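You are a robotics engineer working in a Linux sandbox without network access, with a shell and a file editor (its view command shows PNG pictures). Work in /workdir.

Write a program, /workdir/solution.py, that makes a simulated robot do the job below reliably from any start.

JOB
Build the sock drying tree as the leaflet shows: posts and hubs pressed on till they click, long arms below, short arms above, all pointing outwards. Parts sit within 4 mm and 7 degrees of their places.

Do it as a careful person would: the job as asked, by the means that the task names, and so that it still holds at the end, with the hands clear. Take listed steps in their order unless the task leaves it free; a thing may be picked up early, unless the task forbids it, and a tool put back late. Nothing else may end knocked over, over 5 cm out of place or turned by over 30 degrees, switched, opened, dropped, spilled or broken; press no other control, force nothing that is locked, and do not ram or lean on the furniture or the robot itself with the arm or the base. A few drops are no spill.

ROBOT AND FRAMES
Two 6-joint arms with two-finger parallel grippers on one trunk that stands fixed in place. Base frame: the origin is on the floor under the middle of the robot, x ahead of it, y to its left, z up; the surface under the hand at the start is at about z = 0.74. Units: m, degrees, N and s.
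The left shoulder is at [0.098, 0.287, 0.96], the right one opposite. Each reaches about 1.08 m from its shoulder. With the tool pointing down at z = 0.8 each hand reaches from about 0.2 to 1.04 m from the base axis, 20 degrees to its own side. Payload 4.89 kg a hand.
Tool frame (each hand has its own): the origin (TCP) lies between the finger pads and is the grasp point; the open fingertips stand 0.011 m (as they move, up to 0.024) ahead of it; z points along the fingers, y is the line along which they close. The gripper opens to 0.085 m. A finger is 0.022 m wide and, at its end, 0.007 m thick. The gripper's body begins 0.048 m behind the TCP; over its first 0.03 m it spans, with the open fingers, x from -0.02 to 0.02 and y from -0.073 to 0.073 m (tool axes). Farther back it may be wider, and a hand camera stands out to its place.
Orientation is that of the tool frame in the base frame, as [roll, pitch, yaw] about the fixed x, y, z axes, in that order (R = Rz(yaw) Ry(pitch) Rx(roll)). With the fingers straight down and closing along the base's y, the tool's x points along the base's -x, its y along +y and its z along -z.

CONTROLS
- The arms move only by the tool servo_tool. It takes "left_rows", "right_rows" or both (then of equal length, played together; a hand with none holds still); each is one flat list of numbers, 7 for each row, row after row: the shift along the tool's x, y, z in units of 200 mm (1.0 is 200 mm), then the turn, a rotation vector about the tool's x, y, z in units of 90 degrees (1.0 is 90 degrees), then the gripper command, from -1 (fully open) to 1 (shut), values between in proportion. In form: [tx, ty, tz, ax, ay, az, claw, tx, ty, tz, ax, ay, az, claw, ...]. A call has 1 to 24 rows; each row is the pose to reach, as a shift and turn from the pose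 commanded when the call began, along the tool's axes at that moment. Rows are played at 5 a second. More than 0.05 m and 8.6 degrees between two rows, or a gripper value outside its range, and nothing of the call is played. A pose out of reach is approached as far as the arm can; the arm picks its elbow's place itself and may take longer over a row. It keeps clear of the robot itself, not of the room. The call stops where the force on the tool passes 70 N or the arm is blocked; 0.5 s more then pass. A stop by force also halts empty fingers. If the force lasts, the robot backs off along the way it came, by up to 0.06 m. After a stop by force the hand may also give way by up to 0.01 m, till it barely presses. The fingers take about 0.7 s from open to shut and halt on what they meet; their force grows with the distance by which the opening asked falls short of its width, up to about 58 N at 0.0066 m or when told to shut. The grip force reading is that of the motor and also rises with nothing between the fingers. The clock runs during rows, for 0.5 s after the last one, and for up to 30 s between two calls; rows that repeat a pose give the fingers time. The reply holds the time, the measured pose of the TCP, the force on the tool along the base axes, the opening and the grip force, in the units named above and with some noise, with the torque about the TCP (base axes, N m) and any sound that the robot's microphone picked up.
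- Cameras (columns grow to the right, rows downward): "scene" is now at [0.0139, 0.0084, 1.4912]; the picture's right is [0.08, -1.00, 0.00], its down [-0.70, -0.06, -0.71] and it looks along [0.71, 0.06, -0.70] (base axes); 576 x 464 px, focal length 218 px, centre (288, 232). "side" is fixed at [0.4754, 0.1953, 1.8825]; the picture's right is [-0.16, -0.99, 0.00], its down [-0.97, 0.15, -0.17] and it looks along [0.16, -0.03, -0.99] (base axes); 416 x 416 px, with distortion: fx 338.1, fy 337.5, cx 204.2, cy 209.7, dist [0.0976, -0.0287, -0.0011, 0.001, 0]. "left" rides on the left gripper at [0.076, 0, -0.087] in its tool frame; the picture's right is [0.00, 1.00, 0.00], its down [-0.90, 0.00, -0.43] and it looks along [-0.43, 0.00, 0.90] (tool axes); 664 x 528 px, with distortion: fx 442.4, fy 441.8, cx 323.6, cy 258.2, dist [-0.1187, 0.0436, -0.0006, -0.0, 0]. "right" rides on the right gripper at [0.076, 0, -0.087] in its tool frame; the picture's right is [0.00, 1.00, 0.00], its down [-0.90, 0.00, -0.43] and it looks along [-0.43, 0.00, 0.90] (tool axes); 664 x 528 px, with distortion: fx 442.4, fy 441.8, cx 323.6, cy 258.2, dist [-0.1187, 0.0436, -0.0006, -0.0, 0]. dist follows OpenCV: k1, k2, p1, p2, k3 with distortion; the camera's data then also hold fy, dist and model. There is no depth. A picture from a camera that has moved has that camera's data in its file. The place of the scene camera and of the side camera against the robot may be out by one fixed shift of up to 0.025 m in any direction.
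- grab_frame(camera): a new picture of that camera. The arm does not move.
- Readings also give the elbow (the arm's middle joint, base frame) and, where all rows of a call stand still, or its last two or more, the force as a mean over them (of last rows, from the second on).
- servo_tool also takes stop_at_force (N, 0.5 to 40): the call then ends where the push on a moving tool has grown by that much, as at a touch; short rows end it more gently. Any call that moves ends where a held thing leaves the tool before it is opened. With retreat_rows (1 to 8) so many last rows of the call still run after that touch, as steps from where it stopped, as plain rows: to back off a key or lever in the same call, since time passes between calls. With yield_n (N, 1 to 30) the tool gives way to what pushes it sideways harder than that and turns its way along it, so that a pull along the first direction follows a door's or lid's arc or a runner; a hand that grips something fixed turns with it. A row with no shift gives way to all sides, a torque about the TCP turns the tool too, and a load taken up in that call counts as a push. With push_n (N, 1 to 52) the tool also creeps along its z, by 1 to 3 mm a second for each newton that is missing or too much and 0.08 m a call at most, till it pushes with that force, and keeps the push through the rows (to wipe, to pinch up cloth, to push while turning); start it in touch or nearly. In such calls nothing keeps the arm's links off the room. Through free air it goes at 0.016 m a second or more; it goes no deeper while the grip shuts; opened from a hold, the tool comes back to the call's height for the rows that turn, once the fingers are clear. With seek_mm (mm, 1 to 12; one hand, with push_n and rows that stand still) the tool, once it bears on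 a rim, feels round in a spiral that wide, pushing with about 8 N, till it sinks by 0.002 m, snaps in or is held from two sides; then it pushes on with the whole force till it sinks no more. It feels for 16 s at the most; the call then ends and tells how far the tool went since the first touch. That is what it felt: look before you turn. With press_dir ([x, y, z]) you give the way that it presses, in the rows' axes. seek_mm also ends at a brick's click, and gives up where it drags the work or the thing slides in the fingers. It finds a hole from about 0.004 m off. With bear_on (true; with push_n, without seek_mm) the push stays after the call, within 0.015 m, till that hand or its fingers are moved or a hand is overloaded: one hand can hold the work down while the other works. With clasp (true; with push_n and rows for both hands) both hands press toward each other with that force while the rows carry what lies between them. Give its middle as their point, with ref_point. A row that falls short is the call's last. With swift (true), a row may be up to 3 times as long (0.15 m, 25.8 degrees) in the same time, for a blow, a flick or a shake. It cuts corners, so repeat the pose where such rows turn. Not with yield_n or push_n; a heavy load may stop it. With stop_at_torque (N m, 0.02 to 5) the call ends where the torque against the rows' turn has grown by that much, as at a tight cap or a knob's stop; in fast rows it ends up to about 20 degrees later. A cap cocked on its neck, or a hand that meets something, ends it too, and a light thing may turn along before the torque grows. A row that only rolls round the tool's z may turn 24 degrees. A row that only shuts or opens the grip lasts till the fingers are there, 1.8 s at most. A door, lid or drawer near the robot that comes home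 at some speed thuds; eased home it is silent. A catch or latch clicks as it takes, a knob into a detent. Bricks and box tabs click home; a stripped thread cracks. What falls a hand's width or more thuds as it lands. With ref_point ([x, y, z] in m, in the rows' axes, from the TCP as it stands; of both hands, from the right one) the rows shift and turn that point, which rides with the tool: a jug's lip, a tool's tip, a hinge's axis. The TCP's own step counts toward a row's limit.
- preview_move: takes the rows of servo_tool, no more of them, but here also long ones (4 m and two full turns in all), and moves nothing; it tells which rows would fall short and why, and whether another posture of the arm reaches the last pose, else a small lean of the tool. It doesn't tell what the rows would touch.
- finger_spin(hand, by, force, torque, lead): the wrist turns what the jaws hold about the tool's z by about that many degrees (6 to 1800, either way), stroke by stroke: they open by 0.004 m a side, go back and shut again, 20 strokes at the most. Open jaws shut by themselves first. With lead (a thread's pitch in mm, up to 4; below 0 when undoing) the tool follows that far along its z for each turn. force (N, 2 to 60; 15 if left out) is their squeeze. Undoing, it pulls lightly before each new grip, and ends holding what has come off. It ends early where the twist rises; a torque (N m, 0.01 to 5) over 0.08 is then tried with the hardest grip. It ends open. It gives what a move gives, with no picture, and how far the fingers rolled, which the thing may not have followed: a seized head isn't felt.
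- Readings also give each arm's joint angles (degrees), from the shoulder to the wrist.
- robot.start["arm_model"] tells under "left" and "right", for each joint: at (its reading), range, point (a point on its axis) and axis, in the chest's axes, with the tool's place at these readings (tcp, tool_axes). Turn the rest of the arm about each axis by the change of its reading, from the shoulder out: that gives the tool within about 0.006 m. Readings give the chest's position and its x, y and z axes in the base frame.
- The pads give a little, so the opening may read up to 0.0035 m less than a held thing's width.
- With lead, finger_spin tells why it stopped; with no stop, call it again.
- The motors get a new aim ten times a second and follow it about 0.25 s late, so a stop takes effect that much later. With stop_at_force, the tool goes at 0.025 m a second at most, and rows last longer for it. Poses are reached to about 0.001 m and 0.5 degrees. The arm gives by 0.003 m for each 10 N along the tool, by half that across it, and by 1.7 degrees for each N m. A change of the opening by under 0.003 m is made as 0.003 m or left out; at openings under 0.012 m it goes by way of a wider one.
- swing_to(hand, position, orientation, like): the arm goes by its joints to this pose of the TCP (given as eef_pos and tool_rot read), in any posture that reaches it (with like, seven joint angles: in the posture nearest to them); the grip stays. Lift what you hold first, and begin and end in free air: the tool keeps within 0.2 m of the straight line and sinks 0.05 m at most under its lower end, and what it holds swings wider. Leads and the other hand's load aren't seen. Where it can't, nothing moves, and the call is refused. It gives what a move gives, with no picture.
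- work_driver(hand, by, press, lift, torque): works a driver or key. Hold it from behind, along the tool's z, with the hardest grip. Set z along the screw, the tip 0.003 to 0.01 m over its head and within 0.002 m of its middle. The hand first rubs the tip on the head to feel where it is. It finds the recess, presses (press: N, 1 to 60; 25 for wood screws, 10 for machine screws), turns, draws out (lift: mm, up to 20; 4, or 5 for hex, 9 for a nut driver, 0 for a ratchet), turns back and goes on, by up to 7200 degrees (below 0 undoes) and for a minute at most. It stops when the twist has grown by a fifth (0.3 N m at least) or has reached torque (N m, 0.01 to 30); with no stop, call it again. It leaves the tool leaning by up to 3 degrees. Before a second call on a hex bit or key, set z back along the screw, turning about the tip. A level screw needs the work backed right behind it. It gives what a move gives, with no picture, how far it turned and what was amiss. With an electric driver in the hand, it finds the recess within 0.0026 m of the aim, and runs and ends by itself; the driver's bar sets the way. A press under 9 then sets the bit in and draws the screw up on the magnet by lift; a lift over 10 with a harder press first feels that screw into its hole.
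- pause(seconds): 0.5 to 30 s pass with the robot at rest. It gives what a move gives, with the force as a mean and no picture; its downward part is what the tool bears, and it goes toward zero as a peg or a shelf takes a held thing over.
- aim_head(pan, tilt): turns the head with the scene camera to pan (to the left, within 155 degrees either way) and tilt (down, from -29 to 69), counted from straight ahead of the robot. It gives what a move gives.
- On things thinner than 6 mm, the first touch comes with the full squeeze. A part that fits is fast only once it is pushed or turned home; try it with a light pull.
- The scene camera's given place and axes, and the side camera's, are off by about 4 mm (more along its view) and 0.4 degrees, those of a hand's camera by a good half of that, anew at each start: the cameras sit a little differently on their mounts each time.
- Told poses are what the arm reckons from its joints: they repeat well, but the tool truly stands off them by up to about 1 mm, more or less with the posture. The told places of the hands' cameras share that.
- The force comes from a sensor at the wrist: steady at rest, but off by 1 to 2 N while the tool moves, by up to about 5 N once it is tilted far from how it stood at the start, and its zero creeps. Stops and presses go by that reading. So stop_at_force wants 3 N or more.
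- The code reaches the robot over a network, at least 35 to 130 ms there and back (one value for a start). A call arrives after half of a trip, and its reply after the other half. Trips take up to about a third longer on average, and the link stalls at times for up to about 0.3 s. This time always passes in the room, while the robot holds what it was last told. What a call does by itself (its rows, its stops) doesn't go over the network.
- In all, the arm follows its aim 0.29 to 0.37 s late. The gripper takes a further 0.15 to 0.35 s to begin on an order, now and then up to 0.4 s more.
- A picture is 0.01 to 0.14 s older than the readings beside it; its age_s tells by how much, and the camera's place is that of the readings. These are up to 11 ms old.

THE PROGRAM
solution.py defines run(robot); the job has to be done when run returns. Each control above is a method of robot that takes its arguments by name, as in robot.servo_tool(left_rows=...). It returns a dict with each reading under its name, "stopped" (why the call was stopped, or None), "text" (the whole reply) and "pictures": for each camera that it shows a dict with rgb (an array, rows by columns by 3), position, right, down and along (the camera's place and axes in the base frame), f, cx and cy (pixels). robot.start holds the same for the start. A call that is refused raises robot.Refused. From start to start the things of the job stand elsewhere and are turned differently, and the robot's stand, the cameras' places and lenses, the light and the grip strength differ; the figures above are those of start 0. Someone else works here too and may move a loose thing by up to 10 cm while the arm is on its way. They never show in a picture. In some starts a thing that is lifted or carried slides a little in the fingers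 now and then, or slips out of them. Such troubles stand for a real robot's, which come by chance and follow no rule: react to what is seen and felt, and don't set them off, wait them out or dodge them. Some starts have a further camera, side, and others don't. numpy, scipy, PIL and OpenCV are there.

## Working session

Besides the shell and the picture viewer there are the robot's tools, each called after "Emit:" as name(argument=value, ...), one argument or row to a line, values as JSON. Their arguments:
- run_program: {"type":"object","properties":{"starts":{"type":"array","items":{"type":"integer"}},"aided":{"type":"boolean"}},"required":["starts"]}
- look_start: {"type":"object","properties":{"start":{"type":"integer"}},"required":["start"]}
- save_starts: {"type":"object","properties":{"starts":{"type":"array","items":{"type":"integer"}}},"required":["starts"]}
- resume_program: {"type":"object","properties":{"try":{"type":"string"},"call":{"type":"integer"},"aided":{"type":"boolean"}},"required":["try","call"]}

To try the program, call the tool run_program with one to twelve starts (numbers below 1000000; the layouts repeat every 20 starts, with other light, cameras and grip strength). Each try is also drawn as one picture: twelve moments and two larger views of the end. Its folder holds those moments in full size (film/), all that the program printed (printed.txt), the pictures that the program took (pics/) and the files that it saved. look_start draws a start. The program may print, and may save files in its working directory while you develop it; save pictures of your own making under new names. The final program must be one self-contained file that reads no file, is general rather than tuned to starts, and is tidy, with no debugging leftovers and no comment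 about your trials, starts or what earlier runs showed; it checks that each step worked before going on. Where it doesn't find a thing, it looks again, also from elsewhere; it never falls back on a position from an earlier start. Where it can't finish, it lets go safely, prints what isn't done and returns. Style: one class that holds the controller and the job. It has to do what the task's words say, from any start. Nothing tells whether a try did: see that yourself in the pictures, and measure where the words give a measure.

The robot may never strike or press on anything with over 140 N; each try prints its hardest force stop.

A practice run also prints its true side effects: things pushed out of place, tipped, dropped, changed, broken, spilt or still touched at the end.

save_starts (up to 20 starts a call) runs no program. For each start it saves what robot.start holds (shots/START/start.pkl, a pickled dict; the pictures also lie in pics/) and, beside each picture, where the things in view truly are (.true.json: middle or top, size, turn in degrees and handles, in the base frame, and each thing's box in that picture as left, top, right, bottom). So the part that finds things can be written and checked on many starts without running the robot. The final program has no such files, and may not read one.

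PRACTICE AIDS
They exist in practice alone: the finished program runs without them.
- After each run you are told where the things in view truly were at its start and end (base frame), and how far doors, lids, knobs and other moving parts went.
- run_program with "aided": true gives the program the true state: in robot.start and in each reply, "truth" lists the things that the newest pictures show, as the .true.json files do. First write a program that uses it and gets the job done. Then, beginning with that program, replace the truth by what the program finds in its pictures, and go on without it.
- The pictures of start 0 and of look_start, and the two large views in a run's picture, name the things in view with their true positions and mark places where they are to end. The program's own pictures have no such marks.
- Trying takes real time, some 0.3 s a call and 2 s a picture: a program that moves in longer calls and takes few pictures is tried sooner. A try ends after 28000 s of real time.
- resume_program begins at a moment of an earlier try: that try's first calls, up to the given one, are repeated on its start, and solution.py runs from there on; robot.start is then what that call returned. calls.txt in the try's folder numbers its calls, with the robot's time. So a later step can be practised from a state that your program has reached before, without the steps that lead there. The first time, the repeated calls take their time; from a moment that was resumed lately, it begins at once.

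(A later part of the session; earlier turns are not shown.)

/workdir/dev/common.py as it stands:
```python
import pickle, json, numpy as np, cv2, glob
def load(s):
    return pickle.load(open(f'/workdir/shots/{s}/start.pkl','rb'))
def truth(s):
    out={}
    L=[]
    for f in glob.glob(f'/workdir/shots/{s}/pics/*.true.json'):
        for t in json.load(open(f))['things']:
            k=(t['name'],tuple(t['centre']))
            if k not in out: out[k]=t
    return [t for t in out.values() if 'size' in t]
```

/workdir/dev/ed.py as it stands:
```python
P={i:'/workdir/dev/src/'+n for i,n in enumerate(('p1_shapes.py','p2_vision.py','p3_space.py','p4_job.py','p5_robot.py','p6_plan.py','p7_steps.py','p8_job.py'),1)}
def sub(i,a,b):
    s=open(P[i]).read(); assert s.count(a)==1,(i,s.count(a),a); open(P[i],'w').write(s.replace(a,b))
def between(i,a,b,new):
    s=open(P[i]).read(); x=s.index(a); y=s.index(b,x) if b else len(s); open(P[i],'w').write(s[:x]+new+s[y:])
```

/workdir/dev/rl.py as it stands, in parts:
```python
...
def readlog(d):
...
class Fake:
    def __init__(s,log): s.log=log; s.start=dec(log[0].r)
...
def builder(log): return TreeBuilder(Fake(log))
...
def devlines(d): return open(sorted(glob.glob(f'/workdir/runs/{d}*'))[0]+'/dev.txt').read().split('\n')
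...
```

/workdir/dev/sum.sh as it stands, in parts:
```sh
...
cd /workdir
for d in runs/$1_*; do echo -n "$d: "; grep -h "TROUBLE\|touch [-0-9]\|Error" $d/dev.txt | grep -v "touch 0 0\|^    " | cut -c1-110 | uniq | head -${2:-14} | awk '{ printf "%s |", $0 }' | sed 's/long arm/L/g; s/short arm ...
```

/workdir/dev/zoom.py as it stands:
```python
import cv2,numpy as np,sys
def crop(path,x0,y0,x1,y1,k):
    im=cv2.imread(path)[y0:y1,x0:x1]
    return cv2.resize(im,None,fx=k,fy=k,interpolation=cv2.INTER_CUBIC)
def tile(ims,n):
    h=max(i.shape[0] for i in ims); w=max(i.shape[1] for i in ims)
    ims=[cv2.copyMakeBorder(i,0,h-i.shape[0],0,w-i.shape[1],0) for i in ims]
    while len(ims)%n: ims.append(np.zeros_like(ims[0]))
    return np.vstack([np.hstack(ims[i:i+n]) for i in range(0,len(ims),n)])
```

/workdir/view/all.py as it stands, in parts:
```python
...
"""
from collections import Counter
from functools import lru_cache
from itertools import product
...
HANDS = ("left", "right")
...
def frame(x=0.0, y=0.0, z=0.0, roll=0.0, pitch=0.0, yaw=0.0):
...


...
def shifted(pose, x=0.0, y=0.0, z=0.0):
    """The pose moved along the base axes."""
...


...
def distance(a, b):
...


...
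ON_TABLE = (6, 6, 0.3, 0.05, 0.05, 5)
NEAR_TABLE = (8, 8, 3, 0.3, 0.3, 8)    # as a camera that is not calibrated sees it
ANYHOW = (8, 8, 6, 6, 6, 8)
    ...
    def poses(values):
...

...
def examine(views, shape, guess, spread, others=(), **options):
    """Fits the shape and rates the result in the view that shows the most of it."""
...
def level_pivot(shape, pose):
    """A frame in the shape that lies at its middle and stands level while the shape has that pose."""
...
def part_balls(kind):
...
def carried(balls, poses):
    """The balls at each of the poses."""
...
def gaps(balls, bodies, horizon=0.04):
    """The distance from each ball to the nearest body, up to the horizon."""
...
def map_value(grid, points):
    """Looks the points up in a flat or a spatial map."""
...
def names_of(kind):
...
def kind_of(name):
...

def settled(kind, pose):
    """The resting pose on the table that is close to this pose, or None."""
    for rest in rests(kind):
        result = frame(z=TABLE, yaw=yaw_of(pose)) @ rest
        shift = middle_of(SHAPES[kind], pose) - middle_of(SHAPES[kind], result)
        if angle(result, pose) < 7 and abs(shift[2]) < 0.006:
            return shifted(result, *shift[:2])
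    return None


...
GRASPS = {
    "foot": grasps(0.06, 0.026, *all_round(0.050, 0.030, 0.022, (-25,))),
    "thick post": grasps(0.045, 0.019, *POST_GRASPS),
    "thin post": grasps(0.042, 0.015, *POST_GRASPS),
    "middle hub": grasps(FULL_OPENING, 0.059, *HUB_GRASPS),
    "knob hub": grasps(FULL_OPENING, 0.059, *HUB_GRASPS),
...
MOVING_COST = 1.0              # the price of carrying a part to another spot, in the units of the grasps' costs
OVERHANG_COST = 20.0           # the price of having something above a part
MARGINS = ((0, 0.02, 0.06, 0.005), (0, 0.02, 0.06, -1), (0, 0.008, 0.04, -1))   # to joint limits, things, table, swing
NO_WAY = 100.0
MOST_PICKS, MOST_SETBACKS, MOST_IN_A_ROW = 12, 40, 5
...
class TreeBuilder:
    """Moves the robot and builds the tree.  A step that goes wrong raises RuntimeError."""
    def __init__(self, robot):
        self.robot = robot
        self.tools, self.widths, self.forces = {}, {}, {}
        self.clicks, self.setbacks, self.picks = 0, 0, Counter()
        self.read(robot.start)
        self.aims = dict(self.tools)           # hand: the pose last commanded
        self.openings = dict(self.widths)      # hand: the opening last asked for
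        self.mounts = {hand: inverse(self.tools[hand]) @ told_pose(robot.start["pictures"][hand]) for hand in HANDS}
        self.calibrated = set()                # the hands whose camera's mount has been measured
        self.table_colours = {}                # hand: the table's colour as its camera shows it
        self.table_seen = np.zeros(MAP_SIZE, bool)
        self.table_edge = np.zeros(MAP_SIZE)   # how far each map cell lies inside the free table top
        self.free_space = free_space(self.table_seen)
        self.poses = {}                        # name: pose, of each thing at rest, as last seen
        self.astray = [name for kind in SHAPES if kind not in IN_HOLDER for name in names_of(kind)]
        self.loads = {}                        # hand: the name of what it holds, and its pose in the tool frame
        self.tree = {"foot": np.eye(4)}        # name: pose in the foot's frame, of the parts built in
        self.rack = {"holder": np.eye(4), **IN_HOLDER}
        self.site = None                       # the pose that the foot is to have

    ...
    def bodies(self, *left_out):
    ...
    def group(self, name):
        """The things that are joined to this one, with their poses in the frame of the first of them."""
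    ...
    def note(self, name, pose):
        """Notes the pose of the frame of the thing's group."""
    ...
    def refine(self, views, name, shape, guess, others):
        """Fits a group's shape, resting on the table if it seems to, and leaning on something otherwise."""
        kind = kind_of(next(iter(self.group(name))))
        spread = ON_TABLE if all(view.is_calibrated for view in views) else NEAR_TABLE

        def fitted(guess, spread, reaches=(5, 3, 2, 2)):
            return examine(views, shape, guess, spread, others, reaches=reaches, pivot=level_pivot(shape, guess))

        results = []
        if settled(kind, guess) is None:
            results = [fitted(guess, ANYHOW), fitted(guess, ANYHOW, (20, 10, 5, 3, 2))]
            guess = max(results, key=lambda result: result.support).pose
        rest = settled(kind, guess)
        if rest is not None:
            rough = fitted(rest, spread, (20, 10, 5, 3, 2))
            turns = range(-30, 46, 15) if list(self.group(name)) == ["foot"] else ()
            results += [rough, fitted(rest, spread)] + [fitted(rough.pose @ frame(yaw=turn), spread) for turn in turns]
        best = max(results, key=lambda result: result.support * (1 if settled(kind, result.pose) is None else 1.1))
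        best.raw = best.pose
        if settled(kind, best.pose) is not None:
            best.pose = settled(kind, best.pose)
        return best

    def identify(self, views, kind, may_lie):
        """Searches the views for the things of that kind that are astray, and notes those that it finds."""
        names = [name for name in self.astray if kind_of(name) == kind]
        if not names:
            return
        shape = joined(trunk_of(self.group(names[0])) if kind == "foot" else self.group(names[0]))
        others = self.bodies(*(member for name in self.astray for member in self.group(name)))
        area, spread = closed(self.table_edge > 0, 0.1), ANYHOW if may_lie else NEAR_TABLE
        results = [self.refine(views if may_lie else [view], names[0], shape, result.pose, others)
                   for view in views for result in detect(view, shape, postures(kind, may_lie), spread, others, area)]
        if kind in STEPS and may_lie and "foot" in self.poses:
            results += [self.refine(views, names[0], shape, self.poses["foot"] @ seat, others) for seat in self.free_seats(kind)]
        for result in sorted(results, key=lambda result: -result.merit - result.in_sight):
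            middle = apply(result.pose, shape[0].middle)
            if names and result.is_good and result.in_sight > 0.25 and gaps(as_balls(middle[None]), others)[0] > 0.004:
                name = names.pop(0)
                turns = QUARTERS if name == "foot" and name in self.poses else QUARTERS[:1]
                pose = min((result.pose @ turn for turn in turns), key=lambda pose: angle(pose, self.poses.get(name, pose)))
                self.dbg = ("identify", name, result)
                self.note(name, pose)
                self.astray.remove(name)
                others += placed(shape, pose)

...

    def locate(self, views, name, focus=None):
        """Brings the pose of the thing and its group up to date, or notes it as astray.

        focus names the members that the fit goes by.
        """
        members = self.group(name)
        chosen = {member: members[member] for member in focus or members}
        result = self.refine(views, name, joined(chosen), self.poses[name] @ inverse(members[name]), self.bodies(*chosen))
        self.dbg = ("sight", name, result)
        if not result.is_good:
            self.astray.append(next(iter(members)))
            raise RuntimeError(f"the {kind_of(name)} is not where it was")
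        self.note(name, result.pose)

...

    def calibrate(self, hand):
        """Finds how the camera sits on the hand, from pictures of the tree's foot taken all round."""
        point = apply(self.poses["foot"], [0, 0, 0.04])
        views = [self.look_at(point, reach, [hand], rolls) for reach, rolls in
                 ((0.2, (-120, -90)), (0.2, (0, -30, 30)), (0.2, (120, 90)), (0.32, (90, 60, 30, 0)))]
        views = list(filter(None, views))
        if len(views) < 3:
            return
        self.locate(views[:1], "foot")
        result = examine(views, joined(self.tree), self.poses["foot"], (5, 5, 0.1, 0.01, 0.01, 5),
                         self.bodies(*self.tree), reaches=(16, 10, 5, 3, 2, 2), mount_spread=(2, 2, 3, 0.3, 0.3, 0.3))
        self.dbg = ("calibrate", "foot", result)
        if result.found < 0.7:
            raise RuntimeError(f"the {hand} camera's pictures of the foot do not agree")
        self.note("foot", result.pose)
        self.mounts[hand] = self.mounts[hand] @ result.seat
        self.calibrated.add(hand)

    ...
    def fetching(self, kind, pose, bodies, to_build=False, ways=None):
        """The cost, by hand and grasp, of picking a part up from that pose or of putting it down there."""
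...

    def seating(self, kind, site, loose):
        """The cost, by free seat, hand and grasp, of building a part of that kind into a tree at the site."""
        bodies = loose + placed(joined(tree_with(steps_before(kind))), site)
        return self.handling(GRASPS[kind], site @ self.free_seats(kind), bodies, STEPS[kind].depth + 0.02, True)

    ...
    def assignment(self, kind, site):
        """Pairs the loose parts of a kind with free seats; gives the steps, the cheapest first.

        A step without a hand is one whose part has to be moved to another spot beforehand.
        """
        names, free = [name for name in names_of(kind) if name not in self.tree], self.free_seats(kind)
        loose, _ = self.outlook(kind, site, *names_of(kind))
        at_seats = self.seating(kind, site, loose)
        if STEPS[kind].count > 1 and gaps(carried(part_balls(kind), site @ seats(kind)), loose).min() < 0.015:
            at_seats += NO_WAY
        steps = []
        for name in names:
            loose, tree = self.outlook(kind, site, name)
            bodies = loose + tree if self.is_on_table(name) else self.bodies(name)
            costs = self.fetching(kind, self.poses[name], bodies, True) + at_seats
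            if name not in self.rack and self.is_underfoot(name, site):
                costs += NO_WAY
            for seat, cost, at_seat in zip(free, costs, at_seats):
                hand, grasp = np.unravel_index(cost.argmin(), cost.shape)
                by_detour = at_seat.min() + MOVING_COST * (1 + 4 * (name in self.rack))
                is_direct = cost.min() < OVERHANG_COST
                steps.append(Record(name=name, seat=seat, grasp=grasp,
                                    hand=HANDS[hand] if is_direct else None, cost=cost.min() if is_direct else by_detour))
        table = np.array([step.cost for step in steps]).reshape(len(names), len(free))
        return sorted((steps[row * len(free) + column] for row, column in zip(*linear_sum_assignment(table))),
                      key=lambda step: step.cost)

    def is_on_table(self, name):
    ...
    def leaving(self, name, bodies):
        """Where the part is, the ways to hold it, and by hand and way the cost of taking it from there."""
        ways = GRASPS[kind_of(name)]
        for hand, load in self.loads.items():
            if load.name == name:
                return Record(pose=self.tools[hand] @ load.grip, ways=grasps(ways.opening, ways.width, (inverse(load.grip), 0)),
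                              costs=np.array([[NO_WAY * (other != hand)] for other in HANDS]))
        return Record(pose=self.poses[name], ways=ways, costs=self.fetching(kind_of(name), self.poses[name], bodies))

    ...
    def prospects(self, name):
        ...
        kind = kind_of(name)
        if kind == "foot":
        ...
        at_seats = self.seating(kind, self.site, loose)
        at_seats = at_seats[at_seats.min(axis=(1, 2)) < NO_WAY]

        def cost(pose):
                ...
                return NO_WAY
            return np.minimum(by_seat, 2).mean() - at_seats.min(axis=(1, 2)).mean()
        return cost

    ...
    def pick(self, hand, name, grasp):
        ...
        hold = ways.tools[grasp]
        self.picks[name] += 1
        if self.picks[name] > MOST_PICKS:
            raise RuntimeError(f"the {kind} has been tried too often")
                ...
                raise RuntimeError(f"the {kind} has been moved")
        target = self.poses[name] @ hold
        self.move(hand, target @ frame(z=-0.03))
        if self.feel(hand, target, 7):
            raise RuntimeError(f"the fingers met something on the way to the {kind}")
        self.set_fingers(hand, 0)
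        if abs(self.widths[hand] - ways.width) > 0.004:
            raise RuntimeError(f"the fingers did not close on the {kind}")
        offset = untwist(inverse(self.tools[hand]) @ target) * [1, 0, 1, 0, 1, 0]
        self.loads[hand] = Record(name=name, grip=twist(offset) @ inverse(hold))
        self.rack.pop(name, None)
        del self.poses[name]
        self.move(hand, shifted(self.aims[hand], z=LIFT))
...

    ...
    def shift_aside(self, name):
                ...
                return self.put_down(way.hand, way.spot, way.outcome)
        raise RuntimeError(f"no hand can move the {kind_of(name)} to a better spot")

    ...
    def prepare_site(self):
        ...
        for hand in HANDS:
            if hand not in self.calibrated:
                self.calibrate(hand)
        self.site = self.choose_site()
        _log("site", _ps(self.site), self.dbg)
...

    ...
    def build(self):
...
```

```bash
cd /workdir/dev; cat > dry.py <<'E'
# kinematic dry run of planning and routes: dry.py seed layouts...
from rl import *
import rl
class Refused(Exception): pass
LOG=[]
def _l(*a): LOG.append(a)
rl._log=_l
class Dry(TreeBuilder):
    def play(s,hand,poses,**o):
        s.aims[hand]=s.tools[hand]=poses[-1]; s.robot.n+=1; s.rows+=len(poses); s.forces[hand]=0
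        if s.openings[hand]>0: s.widths[hand]=s.openings[hand]
        else: s.widths[hand]=GRASPS[kind_of(s.cur)].width
    def feel(s,hand,goal,force,step=0.005):
        if hand in s.loads and force==4: return True
        s.play(hand,[goal]); return False
    def look(s,hand): return None
    def past_load(s,h,v): return v
    def locate(s,*a): pass
    def weigh_up(s,*a): return True
    def calibrate(s,hand): s.calibrated.add(hand)
    def pick(s,hand,name,grasp):
        s.cur=name; s.trace+=hand[0] if name not in s.seen else hand[0].upper(); s.seen.add(name)
        if name!='foot' and name not in s.rack and s.rng and s.rng.random()<s.p_move and s.is_on_table(name):
            for _ in range(30):
                a=s.rng.uniform(0,6.28); r=s.rng.uniform(.03,.1); p=shifted(s.poses[name],r*np.cos(a),r*np.sin(a))@frame(yaw=s.rng.uniform(-30,30))
                balls=carried(part_balls(kind_of(name)),p[None])
                if gaps(balls,s.bodies(name)).min()>.012 and map_value(s.table_edge,balls).min()>.01:
                    s.poses[name]=p; s.p_move=0; s.trace+='~'; raise RuntimeError('moved')
        super().pick(hand,name,grasp)
    def enter(s,hand,home,depth): s.play(hand,[home]); return home
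    def press_on(s,*a): return True
    def search(s): pass
def make(k,seed):
    b=Dry.__new__(Dry); vars(b).update(pickle.load(open(f'states/{k}.pkl','rb')))
    b.robot=Record(n=0,Refused=Refused); b.rows=0; b.trace=''; b.seen=set(); b.rng=np.random.default_rng([k,seed]) if seed else None; b.p_move=.15
    ref=TreeBuilder.__init__.__code__.co_names
    for a,v in dict(calibrated=set(HANDS),picks=Counter(),setbacks=0,failed=Counter()).items():
        if not hasattr(b,a): setattr(b,a,v)
    if seed:
        for g in ['holder']+[n for n in b.poses if n not in b.rack]:
            b.note(g,b.poses[g]@frame(*b.rng.normal(0,.0005,2),yaw=b.rng.normal(0,.2)))
    return b
if __name__=='__main__':
  for seed in eval(sys.argv[1]):
    for k in map(int,sys.argv[2:]):
        b=make(k,seed); t=time.time(); LOG.clear(); err=''
        try: b.build()
        except RuntimeError as e: err='FAILED '+str(e)
        tr=Counter(str(a[2]) for a in LOG if a[0]=='TROUBLE' and str(a[2])!='moved')
        print(k,seed,f'{time.time()-t:.0f}s',[a[1:] for a in LOG if a[0]=='site'][0][0][:6:1] if any(a[0]=='site' for a in LOG) else '',b.trace,b.rows,err,dict(tr) or '',flush=True)
E
time (python dry.py "[0]" 0 1 2 3 4 5 6 7 8 9 > ../view/o1.txt 2>&1 & python dry.py "[0]" 10 11 12 13 14 15 16 17 18 19 > ../view/o2.txt 2>&1; wait); cat ../view/o1.txt ../view/o2.txt
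```

```text
0 0 26s [690.0, 100.0, 740.0, 0.0, 0.0, 60.0] llllLlllLlrrrlr 1350  
1 0 31s [615.0, 100.0, 740.0, 0.0, 0.0, 45.0] lllllrlllrrrrR 1330  
Traceback (most recent call last):
  File "/workdir/dev/dry.py", line 47, in <module>
    try: b.build()
         ~~~~~~~^^
  File "/workdir/view/all.py", line 1663, in build
    while not self.attempt(self.prepare_site):
              ~~~~~~~~~~~~^^^^^^^^^^^^^^^^^^^
  File "/workdir/view/all.py", line 1653, in attempt
    step(*arguments)
    ~~~~^^^^^^^^^^^^
  File "/workdir/view/all.py", line 1592, in prepare_site
    self.pick(way.hand, "foot", way.grasp)
    ~~~~~~~~~^^^^^^^^^^^^^^^^^^^^^^^^^^^^^
  File "/workdir/dev/dry.py", line 29, in pick
    super().pick(hand,name,grasp)
    ~~~~~~~~~~~~^^^^^^^^^^^^^^^^^
  File "/workdir/view/all.py", line 1411, in pick
    self.travel(hand, *(self.poses[name] @ hold @ frame(z=-back) for back in backs))
    ~~~~~~~~~~~^^^^^^^^^^^^^^^^^^^^^^^^^^^^^^^^^^^^^^^^^^^^^^^^^^^^^^^^^^^^^^^^^^^^^
  File "/workdir/view/all.py", line 1001, in travel
    self.park(other_than(hand))
    ~~~~~~~~~^^^^^^^^^^^^^^^^^^
  File "/workdir/view/all.py", line 1010, in park
    self.follow(hand, courses)
    ~~~~~~~~~~~^^^^^^^^^^^^^^^
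  File "/workdir/view/all.py", line 922, in follow
    stopped = self.play(hand, tools)
  File "/workdir/dev/dry.py", line 10, in play
    s.aims[hand]=s.tools[hand]=poses[-1]; s.robot.n+=1; s.rows+=len(poses); s.forces[hand]=0
                                                                            ^^^^^^^^
AttributeError: 'Dry' object has no attribute 'forces'
10 0 11s [540.0, -25.0, 740.0, 0.0, 0.0, 45.0] rllllllrlrrrRl 1217  
Traceback (most recent call last):
  File "/workdir/dev/dry.py", line 47, in <module>
    try: b.build()
         ~~~~~~~^^
  File "/workdir/view/all.py", line 1663, in build
    while not self.attempt(self.prepare_site):
              ~~~~~~~~~~~~^^^^^^^^^^^^^^^^^^^
  File "/workdir/view/all.py", line 1653, in attempt
    step(*arguments)
    ~~~~^^^^^^^^^^^^
  File "/workdir/view/all.py", line 1589, in prepare_site
    self.shift_aside(step.name)
    ~~~~~~~~~~~~~~~~^^^^^^^^^^^
  File "/workdir/view/all.py", line 1482, in shift_aside
    self.pick(way.hand, part, way.grasp)
    ~~~~~~~~~^^^^^^^^^^^^^^^^^^^^^^^^^^^
  File "/workdir/dev/dry.py", line 29, in pick
    super().pick(hand,name,grasp)
    ~~~~~~~~~~~~^^^^^^^^^^^^^^^^^
  File "/workdir/view/all.py", line 1411, in pick
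    self.travel(hand, *(self.poses[name] @ hold @ frame(z=-back) for back in backs))
    ~~~~~~~~~~~^^^^^^^^^^^^^^^^^^^^^^^^^^^^^^^^^^^^^^^^^^^^^^^^^^^^^^^^^^^^^^^^^^^^^
  File "/workdir/view/all.py", line 1002, in travel
    self.follow(hand, courses)
    ~~~~~~~~~~~^^^^^^^^^^^^^^^
  File "/workdir/view/all.py", line 922, in follow
    stopped = self.play(hand, tools)
  File "/workdir/dev/dry.py", line 10, in play
    s.aims[hand]=s.tools[hand]=poses[-1]; s.robot.n+=1; s.rows+=len(poses); s.forces[hand]=0
                                                                            ^^^^^^^^
AttributeError: 'Dry' object has no attribute 'forces'
real	1m1.205s
user	1m14.450s
sys	0m2.381s
```

```bash
cd /workdir/dev; sed -i 's/failed=Counter())/failed=Counter(),forces={})/' dry.py; cp -r src src_bak3; python - <<'E'
from ed import *
sub(6,'STEPS[kind].depth + 0.02, True)','STEPS[kind].depth + 0.055, True)')
E
time (python dry.py "[0]" 0 1 2 3 4 5 6 7 8 9 > ../view/o1.txt 2>&1 & python dry.py "[0]" 10 11 12 13 14 15 16 17 18 19 > ../view/o2.txt 2>&1; wait); cat ../view/o1.txt ../view/o2.txt
```

```text
0 0 25s [665.0, 50.0, 740.0, 0.0, 0.0, 45.0] llllLllLllrrrrr 1283  
1 0 27s [615.0, 100.0, 740.0, 0.0, 0.0, 45.0] lllllrlllrrrrR 1330  
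2 0 3s [715.0, -75.0, 740.0, 0.0, 0.0, 30.0] lllrllllrrrrr 1214  
3 0 14s [657.3, 114.0, 740.0, -0.0, -0.0, 28.4] lllllLlLlrlrll 1217  
4 0 21s [715.0, 150.0, 740.0, 0.0, 0.0, 15.0] llllllrlllrlLl 1201  
5 0 29s [640.0, 25.0, 740.0, 0.0, 0.0, 30.0] lrllllllllrRrRr 1250  
6 0 19s [615.0, -150.0, 740.0, 0.0, 0.0, 45.0] lrrlrrLlllrRrrr 1292  
7 0 18s [590.0, 125.0, 740.0, 0.0, 0.0, 60.0] lllllrllrrrrr 1150  
8 0 8s [640.0, -0.0, 740.0, 0.0, 0.0, 30.0] llrlllllrrrrr 1285  
9 0 11s [665.0, -100.0, 740.0, 0.0, 0.0, 45.0] llrllrrlrrrrr 1274  
10 0 12s [540.0, -25.0, 740.0, 0.0, 0.0, 45.0] rllllllrlrrrRl 1217  
11 0 6s [715.0, -0.0, 740.0, 0.0, 0.0, 0.0] rllllllllrrRlr 1199  
12 0 31s [690.0, 25.0, 740.0, 0.0, 0.0, 75.0] rrlllRllrllRrrrL 1478  
13 0 32s [690.0, 100.0, 740.0, 0.0, 0.0, 60.0] lllllrLlrllrrLrL 1607  
14 0 8s [740.0, 50.0, 740.0, 0.0, 0.0, 75.0] rllrlllRlrllll 1424  
15 0 26s [640.0, 125.0, 740.0, 0.0, 0.0, 60.0] lllllLllLllrrrLr 1389  
16 0 29s [590.0, 175.0, 740.0, 0.0, 0.0, 15.0] llllrLlLllrrlrr 1320  
17 0 9s [715.0, 50.0, 740.0, 0.0, 0.0, 30.0] lllllllllrlrrL 1194  
18 0 4s [715.0, -25.0, 740.0, 0.0, 0.0, 15.0] llrlllllrllrr 1231  
19 0 6s [740.0, -0.0, 740.0, 0.0, 0.0, 15.0] lllllLlllrlrrr 1237  
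real	2m55.559s
user	5m32.651s
sys	0m2.728s
```

```bash
cd /workdir; grep -h TROUBLE runs/01[45]_*/dev.txt | sed 's/TROUBLE [0-9]* //; s/stopped in row [0-9]* ([a-z]* hand)://; s/; commanded.*//; s/; the commanded.*//' | cut -c1-80 | sort | uniq -c | sort -rn; for d in runs/01[456]_*; do grep -m1 -B3 "not where it was\|has been moved" $d/dev.txt | cut -c1-120 | tail -3 | sed "s|^|${d:5} |"; done
```

```text
    124 the long arm is not to be seen
     56 the short arm has been tried too often
     31 no hand can move the short arm to a better spot
     19 the foot is not where it was
     14 the right hand has no free route
     12 the long arm has been tried too often
     11 the right hand fell short of its aim
      6 the short arm has slid far in the fingers
      6 the long arm is not where it was
      5 the short arm is not where it was
      3 the short arm is not to be seen
      2 the right hand  the held thing left the tool
      2 the left hand fell short of its aim
      2 the left hand  the held thing left the tool
      2 the knob hub is not where it was
      1 the short arm does not settle over its seat
      1 the middle hub is not where it was
      1 the long arm is not seen between the fingers
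      1 the long arm has slid far in the fingers
      1 the left hand  the force on the tool passed its limit at 75 N (the readings are 
      1 the fingers met something on the way to the short arm
014_start1   [165] ease 8 long arm 1 14.3
014_start1   [169] sight long arm 1 [636.1, 79.7, 859.5, -0.8, -1.6, -43.0] sc 0.14 f 0.11 v 0.83 
014_start1 TROUBLE 169 the long arm is not where it was
014_start2   [229] ease 8 long arm 1 14.7
014_start2   [233] sight long arm 1 [695.2, -88.4, 858.5, 1.4, -2.3, -154.7] sc 0.28 f 0.08 v 0.82 
014_start2 TROUBLE 233 the long arm is not where it was
014_start3 [92 t=214.1] pick left middle hub 0
014_start3   [94] sight middle hub [665.0, -197.1, 740.0, 0.0, 0.0, 74.8] sc 0.02 f 0.07 v 1.00 
014_start3 TROUBLE 94 the middle hub is not where it was
014_start4   [226] ease 8 long arm 1 11.9
014_start4   [230] sight long arm 1 [708.8, 194.6, 859.4, 1.2, -0.6, 105.5] sc 0.28 f 0.12 v 0.85 
014_start4 TROUBLE 230 the long arm is not where it was
014_start5   [439] sight short arm 2 [830.9, -251.1, 750.0, 90.0, 0.0, -135.3] sc 0.91 f 0.69 v 1.00 
014_start5   [441] sight short arm 2 [830.3, -250.5, 750.0, 90.0, 0.0, -135.3] sc 0.85 f 0.44 v 0.80 
014_start5 TROUBLE 441 the short arm is not where it was
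014_start7   [141 t=353.6] stopped=stopped in row 18 (left hand): the force on the tool changed by as much as was asked; the comman
014_start7   [144] sight long arm 4 [630.3, -146.9, 740.0, 0.0, 0.0, -35.6] sc 0.18 f 0.07 v 0.89 
014_start7 TROUBLE 144 the long arm is not where it was
014_start8   [221] ease 8 long arm 3 14.5
014_start8   [225] sight long arm 3 [650.8, -21.0, 857.9, -0.5, -2.2, -59.3] sc 0.25 f 0.10 v 0.87 
014_start8 TROUBLE 225 the long arm is not where it was
015_start1   [345] load short arm 4 [0.1, 0.1, 0.0, -0.1, -0.1, -0.2] sc 0.94 f 0.82 v 0.77 
015_start1   [345] sight foot [616.0, 100.2, 740.0, 0.0, 0.0, 44.9] sc 0.84 f 0.76 v 0.23 
015_start1 TROUBLE 345 the foot is not where it was
015_start10 [225 t=458.8] pick right knob hub 0
015_start10   [228] sight knob hub [643.0, -471.5, 740.0, 0.0, 0.0, 20.7] sc 0.03 f 0.10 v 1.00 
015_start10 TROUBLE 228 the knob hub is not where it was
015_start12   [419] load short arm 4 [0.2, 0.3, 0.1, -0.1, -0.0, -0.1] sc 0.93 f 0.88 v 0.77 
015_start12   [419] sight foot [659.4, 26.7, 740.0, 0.0, 0.0, 41.0] sc 0.71 f 0.43 v 0.07 
015_start12 TROUBLE 419 the foot is not where it was
015_start2 [220 t=453.3] pick right knob hub 0
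015_start2   [224] sight knob hub [710.1, -443.1, 740.0, 0.0, 0.0, 85.9] sc 0.02 f 0.00 v 1.00 
015_start2 TROUBLE 224 the knob hub is not where it was
015_start3   [291] load short arm 1 [0.2, 0.0, 0.1, 0.0, -0.1, -0.1] sc 0.94 f 0.88 v 0.77 
015_start3   [291] sight foot [657.4, 113.8, 740.0, 0.0, 0.0, 27.6] sc 0.88 f 0.77 v 0.25 
015_start3 TROUBLE 291 the foot is not where it was
015_start7   [366] load short arm 4 [0.1, 0.4, 0.0, 0.1, -0.1, -0.2] sc 0.96 f 0.75 v 0.71 
015_start7   [366] sight foot [617.0, 128.0, 740.0, 0.0, 0.0, 64.4] sc 0.13 f 0.17 v 0.42 
015_start7 TROUBLE 366 the foot is not where it was
016_start0   [431] sight short arm 3 [859.8, -90.8, 740.0, 0.0, 0.0, -58.2] sc 0.88 f 0.92 v 1.00 
016_start0   [433] sight short arm 3 [859.8, -90.8, 740.0, 0.0, 0.0, -58.2] sc 0.02 f 0.00 v 1.00 
016_start0 TROUBLE 433 the short arm is not where it was
016_start16   [100] calibrate foot [615.8, 175.4, 740.0, 0.0, -0.0, 15.1] sc 0.92 f 0.98 v 1.00 [-0.5, 0.6, 0.1, 0.2, 0.2, -0.1]
016_start16   [111] sight foot [614.8, 176.8, 740.0, 0.0, 0.0, 26.5] sc 0.87 f 0.42 v 0.89 
016_start16 TROUBLE 111 the foot is not where it was
016_start17   [328] sight short arm 3 [701.9, -308.5, 740.0, 0.0, 0.0, 8.6] sc 0.87 f 0.95 v 1.00 
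016_start17   [330] sight short arm 3 [701.9, -308.5, 740.0, 0.0, 0.0, 8.6] sc 0.02 f 0.00 v 1.00 
016_start17 TROUBLE 330 the short arm is not where it was
```

```bash
cd /workdir/dev; python - <<'E'
from ed import *
# 1 calibration
sub(4,'''def settled(kind, pose):
    """The resting pose on the table that is close to this pose, or None."""''','''def settled(kind, pose, leeway=0.006):
    """The resting pose on the table that is within the leeway of this pose, or None."""''')
sub(4,'abs(shift[2]) < 0.006:','abs(shift[2]) < leeway:')
between(5,'        spread = ON_TABLE if all(view','    def identify','''        spread, leeway = (ON_TABLE, 0.006) if all(view.is_calibrated for view in views) else (NEAR_TABLE, 0.015)

        def fitted(guess, spread, reaches=(5, 3, 2, 2)):
            result = examine(views, shape, guess, spread, others, reaches=reaches, pivot=level_pivot(shape, guess))
            result.rest = settled(kind, result.pose, leeway)
            return result

        results, rest = [], settled(kind, guess, leeway)
        if rest is None:
            results = [fitted(guess, ANYHOW), fitted(guess, ANYHOW, (20, 10, 5, 3, 2))]
            rest = max(results, key=lambda result: result.support).rest
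        if rest is not None:
            rough = fitted(rest, spread, (20, 10, 5, 3, 2))
            turns = range(-30, 46, 15) if list(self.group(name)) == ["foot"] else ()
            results += [rough, fitted(rest, spread)] + [fitted(rough.pose @ frame(yaw=turn), spread) for turn in turns]
        best = max(results, key=lambda result: result.support * (1 if result.rest is None else 1.1))
        best.pose = best.pose if best.rest is None else best.rest
        return best

''')
sub(5,'''self.calibrated = set()                # the hands whose camera's mount has been measured''','''self.calibrated = {}                   # hand: the foot's pose when the mount of its camera was measured''')
between(5,'    def calibrate(self, hand):','        point = apply','''    def calibrate(self, hand):
        """Finds how the camera sits on the hand, from pictures taken all round the foot where it now stands."""
        if hand in self.calibrated and distance(self.calibrated[hand], self.poses["foot"]) < 0.02:
            return
''')
sub(5,'self.calibrated.add(hand)','self.calibrated[hand] = result.pose')
sub(7,'''            if hand not in self.calibrated:
                self.calibrate(hand)
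        self.site''','''            self.calibrate(hand)
        self.site''')
E
sed -i 's/s.calibrated.add(hand)/s.calibrated[hand]=s.poses["foot"]/; s/^    if seed:$/    b.calibrated={h:b.poses["foot"] for h in HANDS}\n    if seed:/' dry.py
cat > t36.py <<'E'
from rl import *
d='016_start16'; L=readlog(d); b=builder(L)
for l in devlines(d)[:34]: print(l[:150])
E
python t36.py
```

```text
  [18] identify foot [675.0, -42.3, 740.0, 0.0, 0.0, 88.2] sc 0.93 f 0.96 v 1.00 
  [18] identify holder [825.6, 127.0, 740.0, 0.0, 0.0, -71.1] sc 0.69 f 0.92 v 1.00 
  [18] identify middle hub [872.0, -166.0, 740.0, 0.0, 0.0, 96.0] sc 0.86 f 0.95 v 1.00 
  [18] identify knob hub [749.8, -527.5, 740.0, 0.0, 0.0, 56.3] sc 0.83 f 0.99 v 1.00 
  [18] identify long arm 1 [629.6, 231.4, 740.0, 0.0, 0.0, -109.3] sc 0.95 f 1.00 v 1.00 
  [18] identify long arm 2 [674.2, 365.3, 740.0, 0.0, 0.0, 145.5] sc 0.94 f 0.97 v 1.00 
  [18] identify long arm 3 [597.0, 271.3, 740.0, 0.0, 0.0, 2.4] sc 0.94 f 0.97 v 1.00 
  [18] identify long arm 4 [518.2, 33.2, 740.0, 0.0, 0.0, -86.6] sc 0.94 f 0.94 v 1.00 
  [18] identify short arm 1 [621.5, -388.2, 740.0, 0.0, 0.0, -161.7] sc 0.81 f 1.00 v 1.00 
  [18] identify short arm 2 [644.3, -197.2, 740.0, 0.0, 0.0, -2.5] sc 0.79 f 0.97 v 1.00 
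  [18] identify short arm 3 [687.2, -291.0, 740.0, 0.0, 0.0, 27.3] sc 0.79 f 0.96 v 1.00 
  [18] identify short arm 4 [646.0, -535.8, 740.0, 0.0, 0.0, 174.4] sc 0.80 f 0.79 v 1.00 
  [29] sight foot [681.9, -42.8, 740.0, 0.0, 0.0, 87.8] sc 0.93 f 0.97 v 0.89 
  [29] calibrate foot [678.5, -44.8, 740.0, 0.0, 0.0, 87.4] sc 0.77 f 0.97 v 1.00 [-0.1, 1.8, 2.0, -0.3, -0.4, 0.2]
  [39] sight foot [676.2, -43.9, 733.9, 0.1, -0.3, 87.3] sc 0.92 f 0.91 v 0.90 
  [39] calibrate foot [678.4, -44.6, 733.9, 0.1, -0.3, 88.0] sc 0.85 f 0.94 v 1.00 [1.7, -0.8, 0.1, -0.3, 0.1, -0.2]
site [615.0, 175.0, 740.0, 0.0, 0.0, 15.0] 3.6730950833313196
spot long arm 1 left 0 [721.5, 98.5, 740.0, 0.0, 0.0, -45.0] 0.28
[39 t=105.9] pick left long arm 1 0
  [43] sight long arm 1 [632.7, 234.2, 740.0, 0.0, 0.0, -109.7] sc 0.95 f 0.97 v 1.00 
  [45] sight long arm 1 [633.0, 234.4, 740.0, 0.0, 0.0, -109.7] sc 0.95 f 0.94 v 0.94 
  [51] load long arm 1 [0.2, -0.0, 0.1, 0.1, -0.4, 0.2] sc 0.94 f 0.84 v 0.64 
  [54 t=169.9] stopped=stopped in row 9 (left hand): the force on the tool changed by as much as was asked; the commanded pose now li heard=None
  [57] sight long arm 1 [721.6, 98.4, 740.0, 0.0, 0.0, -45.0] sc 0.95 f 0.95 v 0.93 
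spot long arm 3 left 0 [697.2, 320.0, 740.0, 0.0, 0.0, 0.0] 0.11
[57 t=173.1] pick left long arm 3 0
  [59] sight long arm 3 [600.7, 269.6, 740.0, 0.0, 0.0, 2.0] sc 0.96 f 0.99 v 1.00 
  [61] sight long arm 3 [600.7, 269.8, 740.0, 0.0, 0.0, 2.0] sc 0.96 f 0.98 v 0.94 
  [67] load long arm 3 [0.1, 0.0, 0.0, -0.0, -0.2, 0.3] sc 0.91 f 0.89 v 0.67 
  [70 t=196.6] stopped=stopped in row 10 (left hand): the force on the tool changed by as much as was asked; the commanded pose now l heard=None
  [73] sight long arm 3 [697.9, 319.5, 740.0, 0.0, 0.0, -0.2] sc 0.96 f 0.96 v 0.94 
[73 t=200.1] pick left foot 0
  [76] sight foot [678.5, -44.7, 740.0, 0.0, 0.0, 87.1] sc 0.93 f 0.96 v 0.98 
  [78] sight foot [678.5, -44.6, 740.0, 0.0, 0.0, 87.1] sc 0.94 f 0.97 v 0.95 
```

```bash
cd /workdir/dev; python - <<'E'
from ed import *
# 2 reluctance
sub(5,'''        self.clicks, self.setbacks, self.picks = 0, 0, Counter()
''','''        self.troubles = (RuntimeError, ValueError, robot.Refused)
        self.clicks = self.setbacks = 0
        self.picks = {name: np.zeros((len(HANDS), len(GRASPS[kind].costs)))    # counted by hand and grasp
                      for kind in GRASPS for name in names_of(kind)}
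''')
sub(1,'from collections import Counter\n','from contextlib import suppress\n')
sub(6,'''    def seating(self''','''    def reluctance(self, name):
        """The extra cost, by hand and grasp, of the ways that have been tried on the part more than once."""
        return REPEAT_COST * np.maximum(self.picks[name] - 1, 0)

    def seating(self''')
sub(6,'costs = self.fetching(kind, self.poses[name], bodies, True) + at_seats','costs = self.fetching(kind, self.poses[name], bodies, True) + self.reluctance(name) + at_seats')
sub(6,'''        return Record(pose=self.poses[name], ways=ways, costs=self.fetching(kind_of(name), self.poses[name], bodies))''',
'''        costs = self.fetching(kind_of(name), self.poses[name], bodies) + self.reluctance(name)
        return Record(pose=self.poses[name], ways=ways, costs=costs)''')
sub(6,'''        at_seats = at_seats[at_seats.min(axis=(1, 2)) < NO_WAY]
''','''        at_seats = at_seats[at_seats.min(axis=(1, 2)) < NO_WAY] + self.reluctance(name)
''')
sub(6,'''            return np.minimum(by_seat, 2).mean() - at_seats.min(axis=(1, 2)).mean()''','''            return np.minimum(by_seat - at_seats.min(axis=(1, 2)), 2).mean()''')
sub(4,'''OVERHANG_COST = 20.0 ''','''REPEAT_COST = 4.0              # the price of each further try with the same hand and grasp
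OVERHANG_COST = 20.0 ''')
sub(7,'''        self.picks[name] += 1
        if self.picks[name] > MOST_PICKS:''','''        self.picks[name][HANDS.index(hand), grasp] += 1
        if self.picks[name].sum() > MOST_PICKS:''')
# 3 doubts
sub(5,'''    def locate(self, views''','''    def doubt(self, name, reason):
        """Notes the thing as astray, so that it will be searched for, and raises the reason."""
        self.astray.append(name)
        raise RuntimeError(reason)

    def locate(self, views''')
sub(5,'''            self.astray.append(next(iter(members)))
            raise RuntimeError(f"the {kind_of(name)} is not where it was")''','''            self.doubt(next(iter(members)), f"the {kind_of(name)} is not where it was")''')
sub(7,'''        target = self.poses[name] @ hold
''','''        target = self.poses[name] @ hold
        self.rack.pop(name, None)
''')
sub(7,'''        self.rack.pop(name, None)
        del self''','''        del self''')
sub(7,'raise RuntimeError(f"the fingers met something on the way to the {kind}")','self.doubt(name, f"the fingers met something on the way to the {kind}")')
sub(7,'raise RuntimeError(f"the fingers did not close on the {kind}")','self.doubt(name, f"the fingers did not close on the {kind}")')
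sub(7,'''raise RuntimeError(f"no hand can move the {kind_of(name)} to a better spot")''','''self.doubt(next(iter(self.group(name))), f"no hand can move the {kind_of(name)} to a better spot")''')
E
grep -n "self.astray" src/*.py
```

```text
src/p5_robot.py:27:        self.astray = [name for kind in SHAPES if kind not in IN_HOLDER for name in names_of(kind)]
src/p5_robot.py:237:        names = [name for name in self.astray if kind_of(name) == kind]
src/p5_robot.py:241:        others = self.bodies(*(member for name in self.astray for member in self.group(name)))
src/p5_robot.py:255:                self.astray.remove(name)
src/p5_robot.py:260:        for name, order in product(list(self.astray), (1, -1)):
src/p5_robot.py:261:            if name in self.astray and name in self.poses:
src/p5_robot.py:269:            if self.astray:
src/p5_robot.py:275:        if self.astray:
src/p5_robot.py:276:            raise RuntimeError(f"the {kind_of(self.astray[0])} is not to be seen")
src/p5_robot.py:306:        self.astray.append(name)
src/p7_steps.py:66:        self.astray.append(load.name)
```

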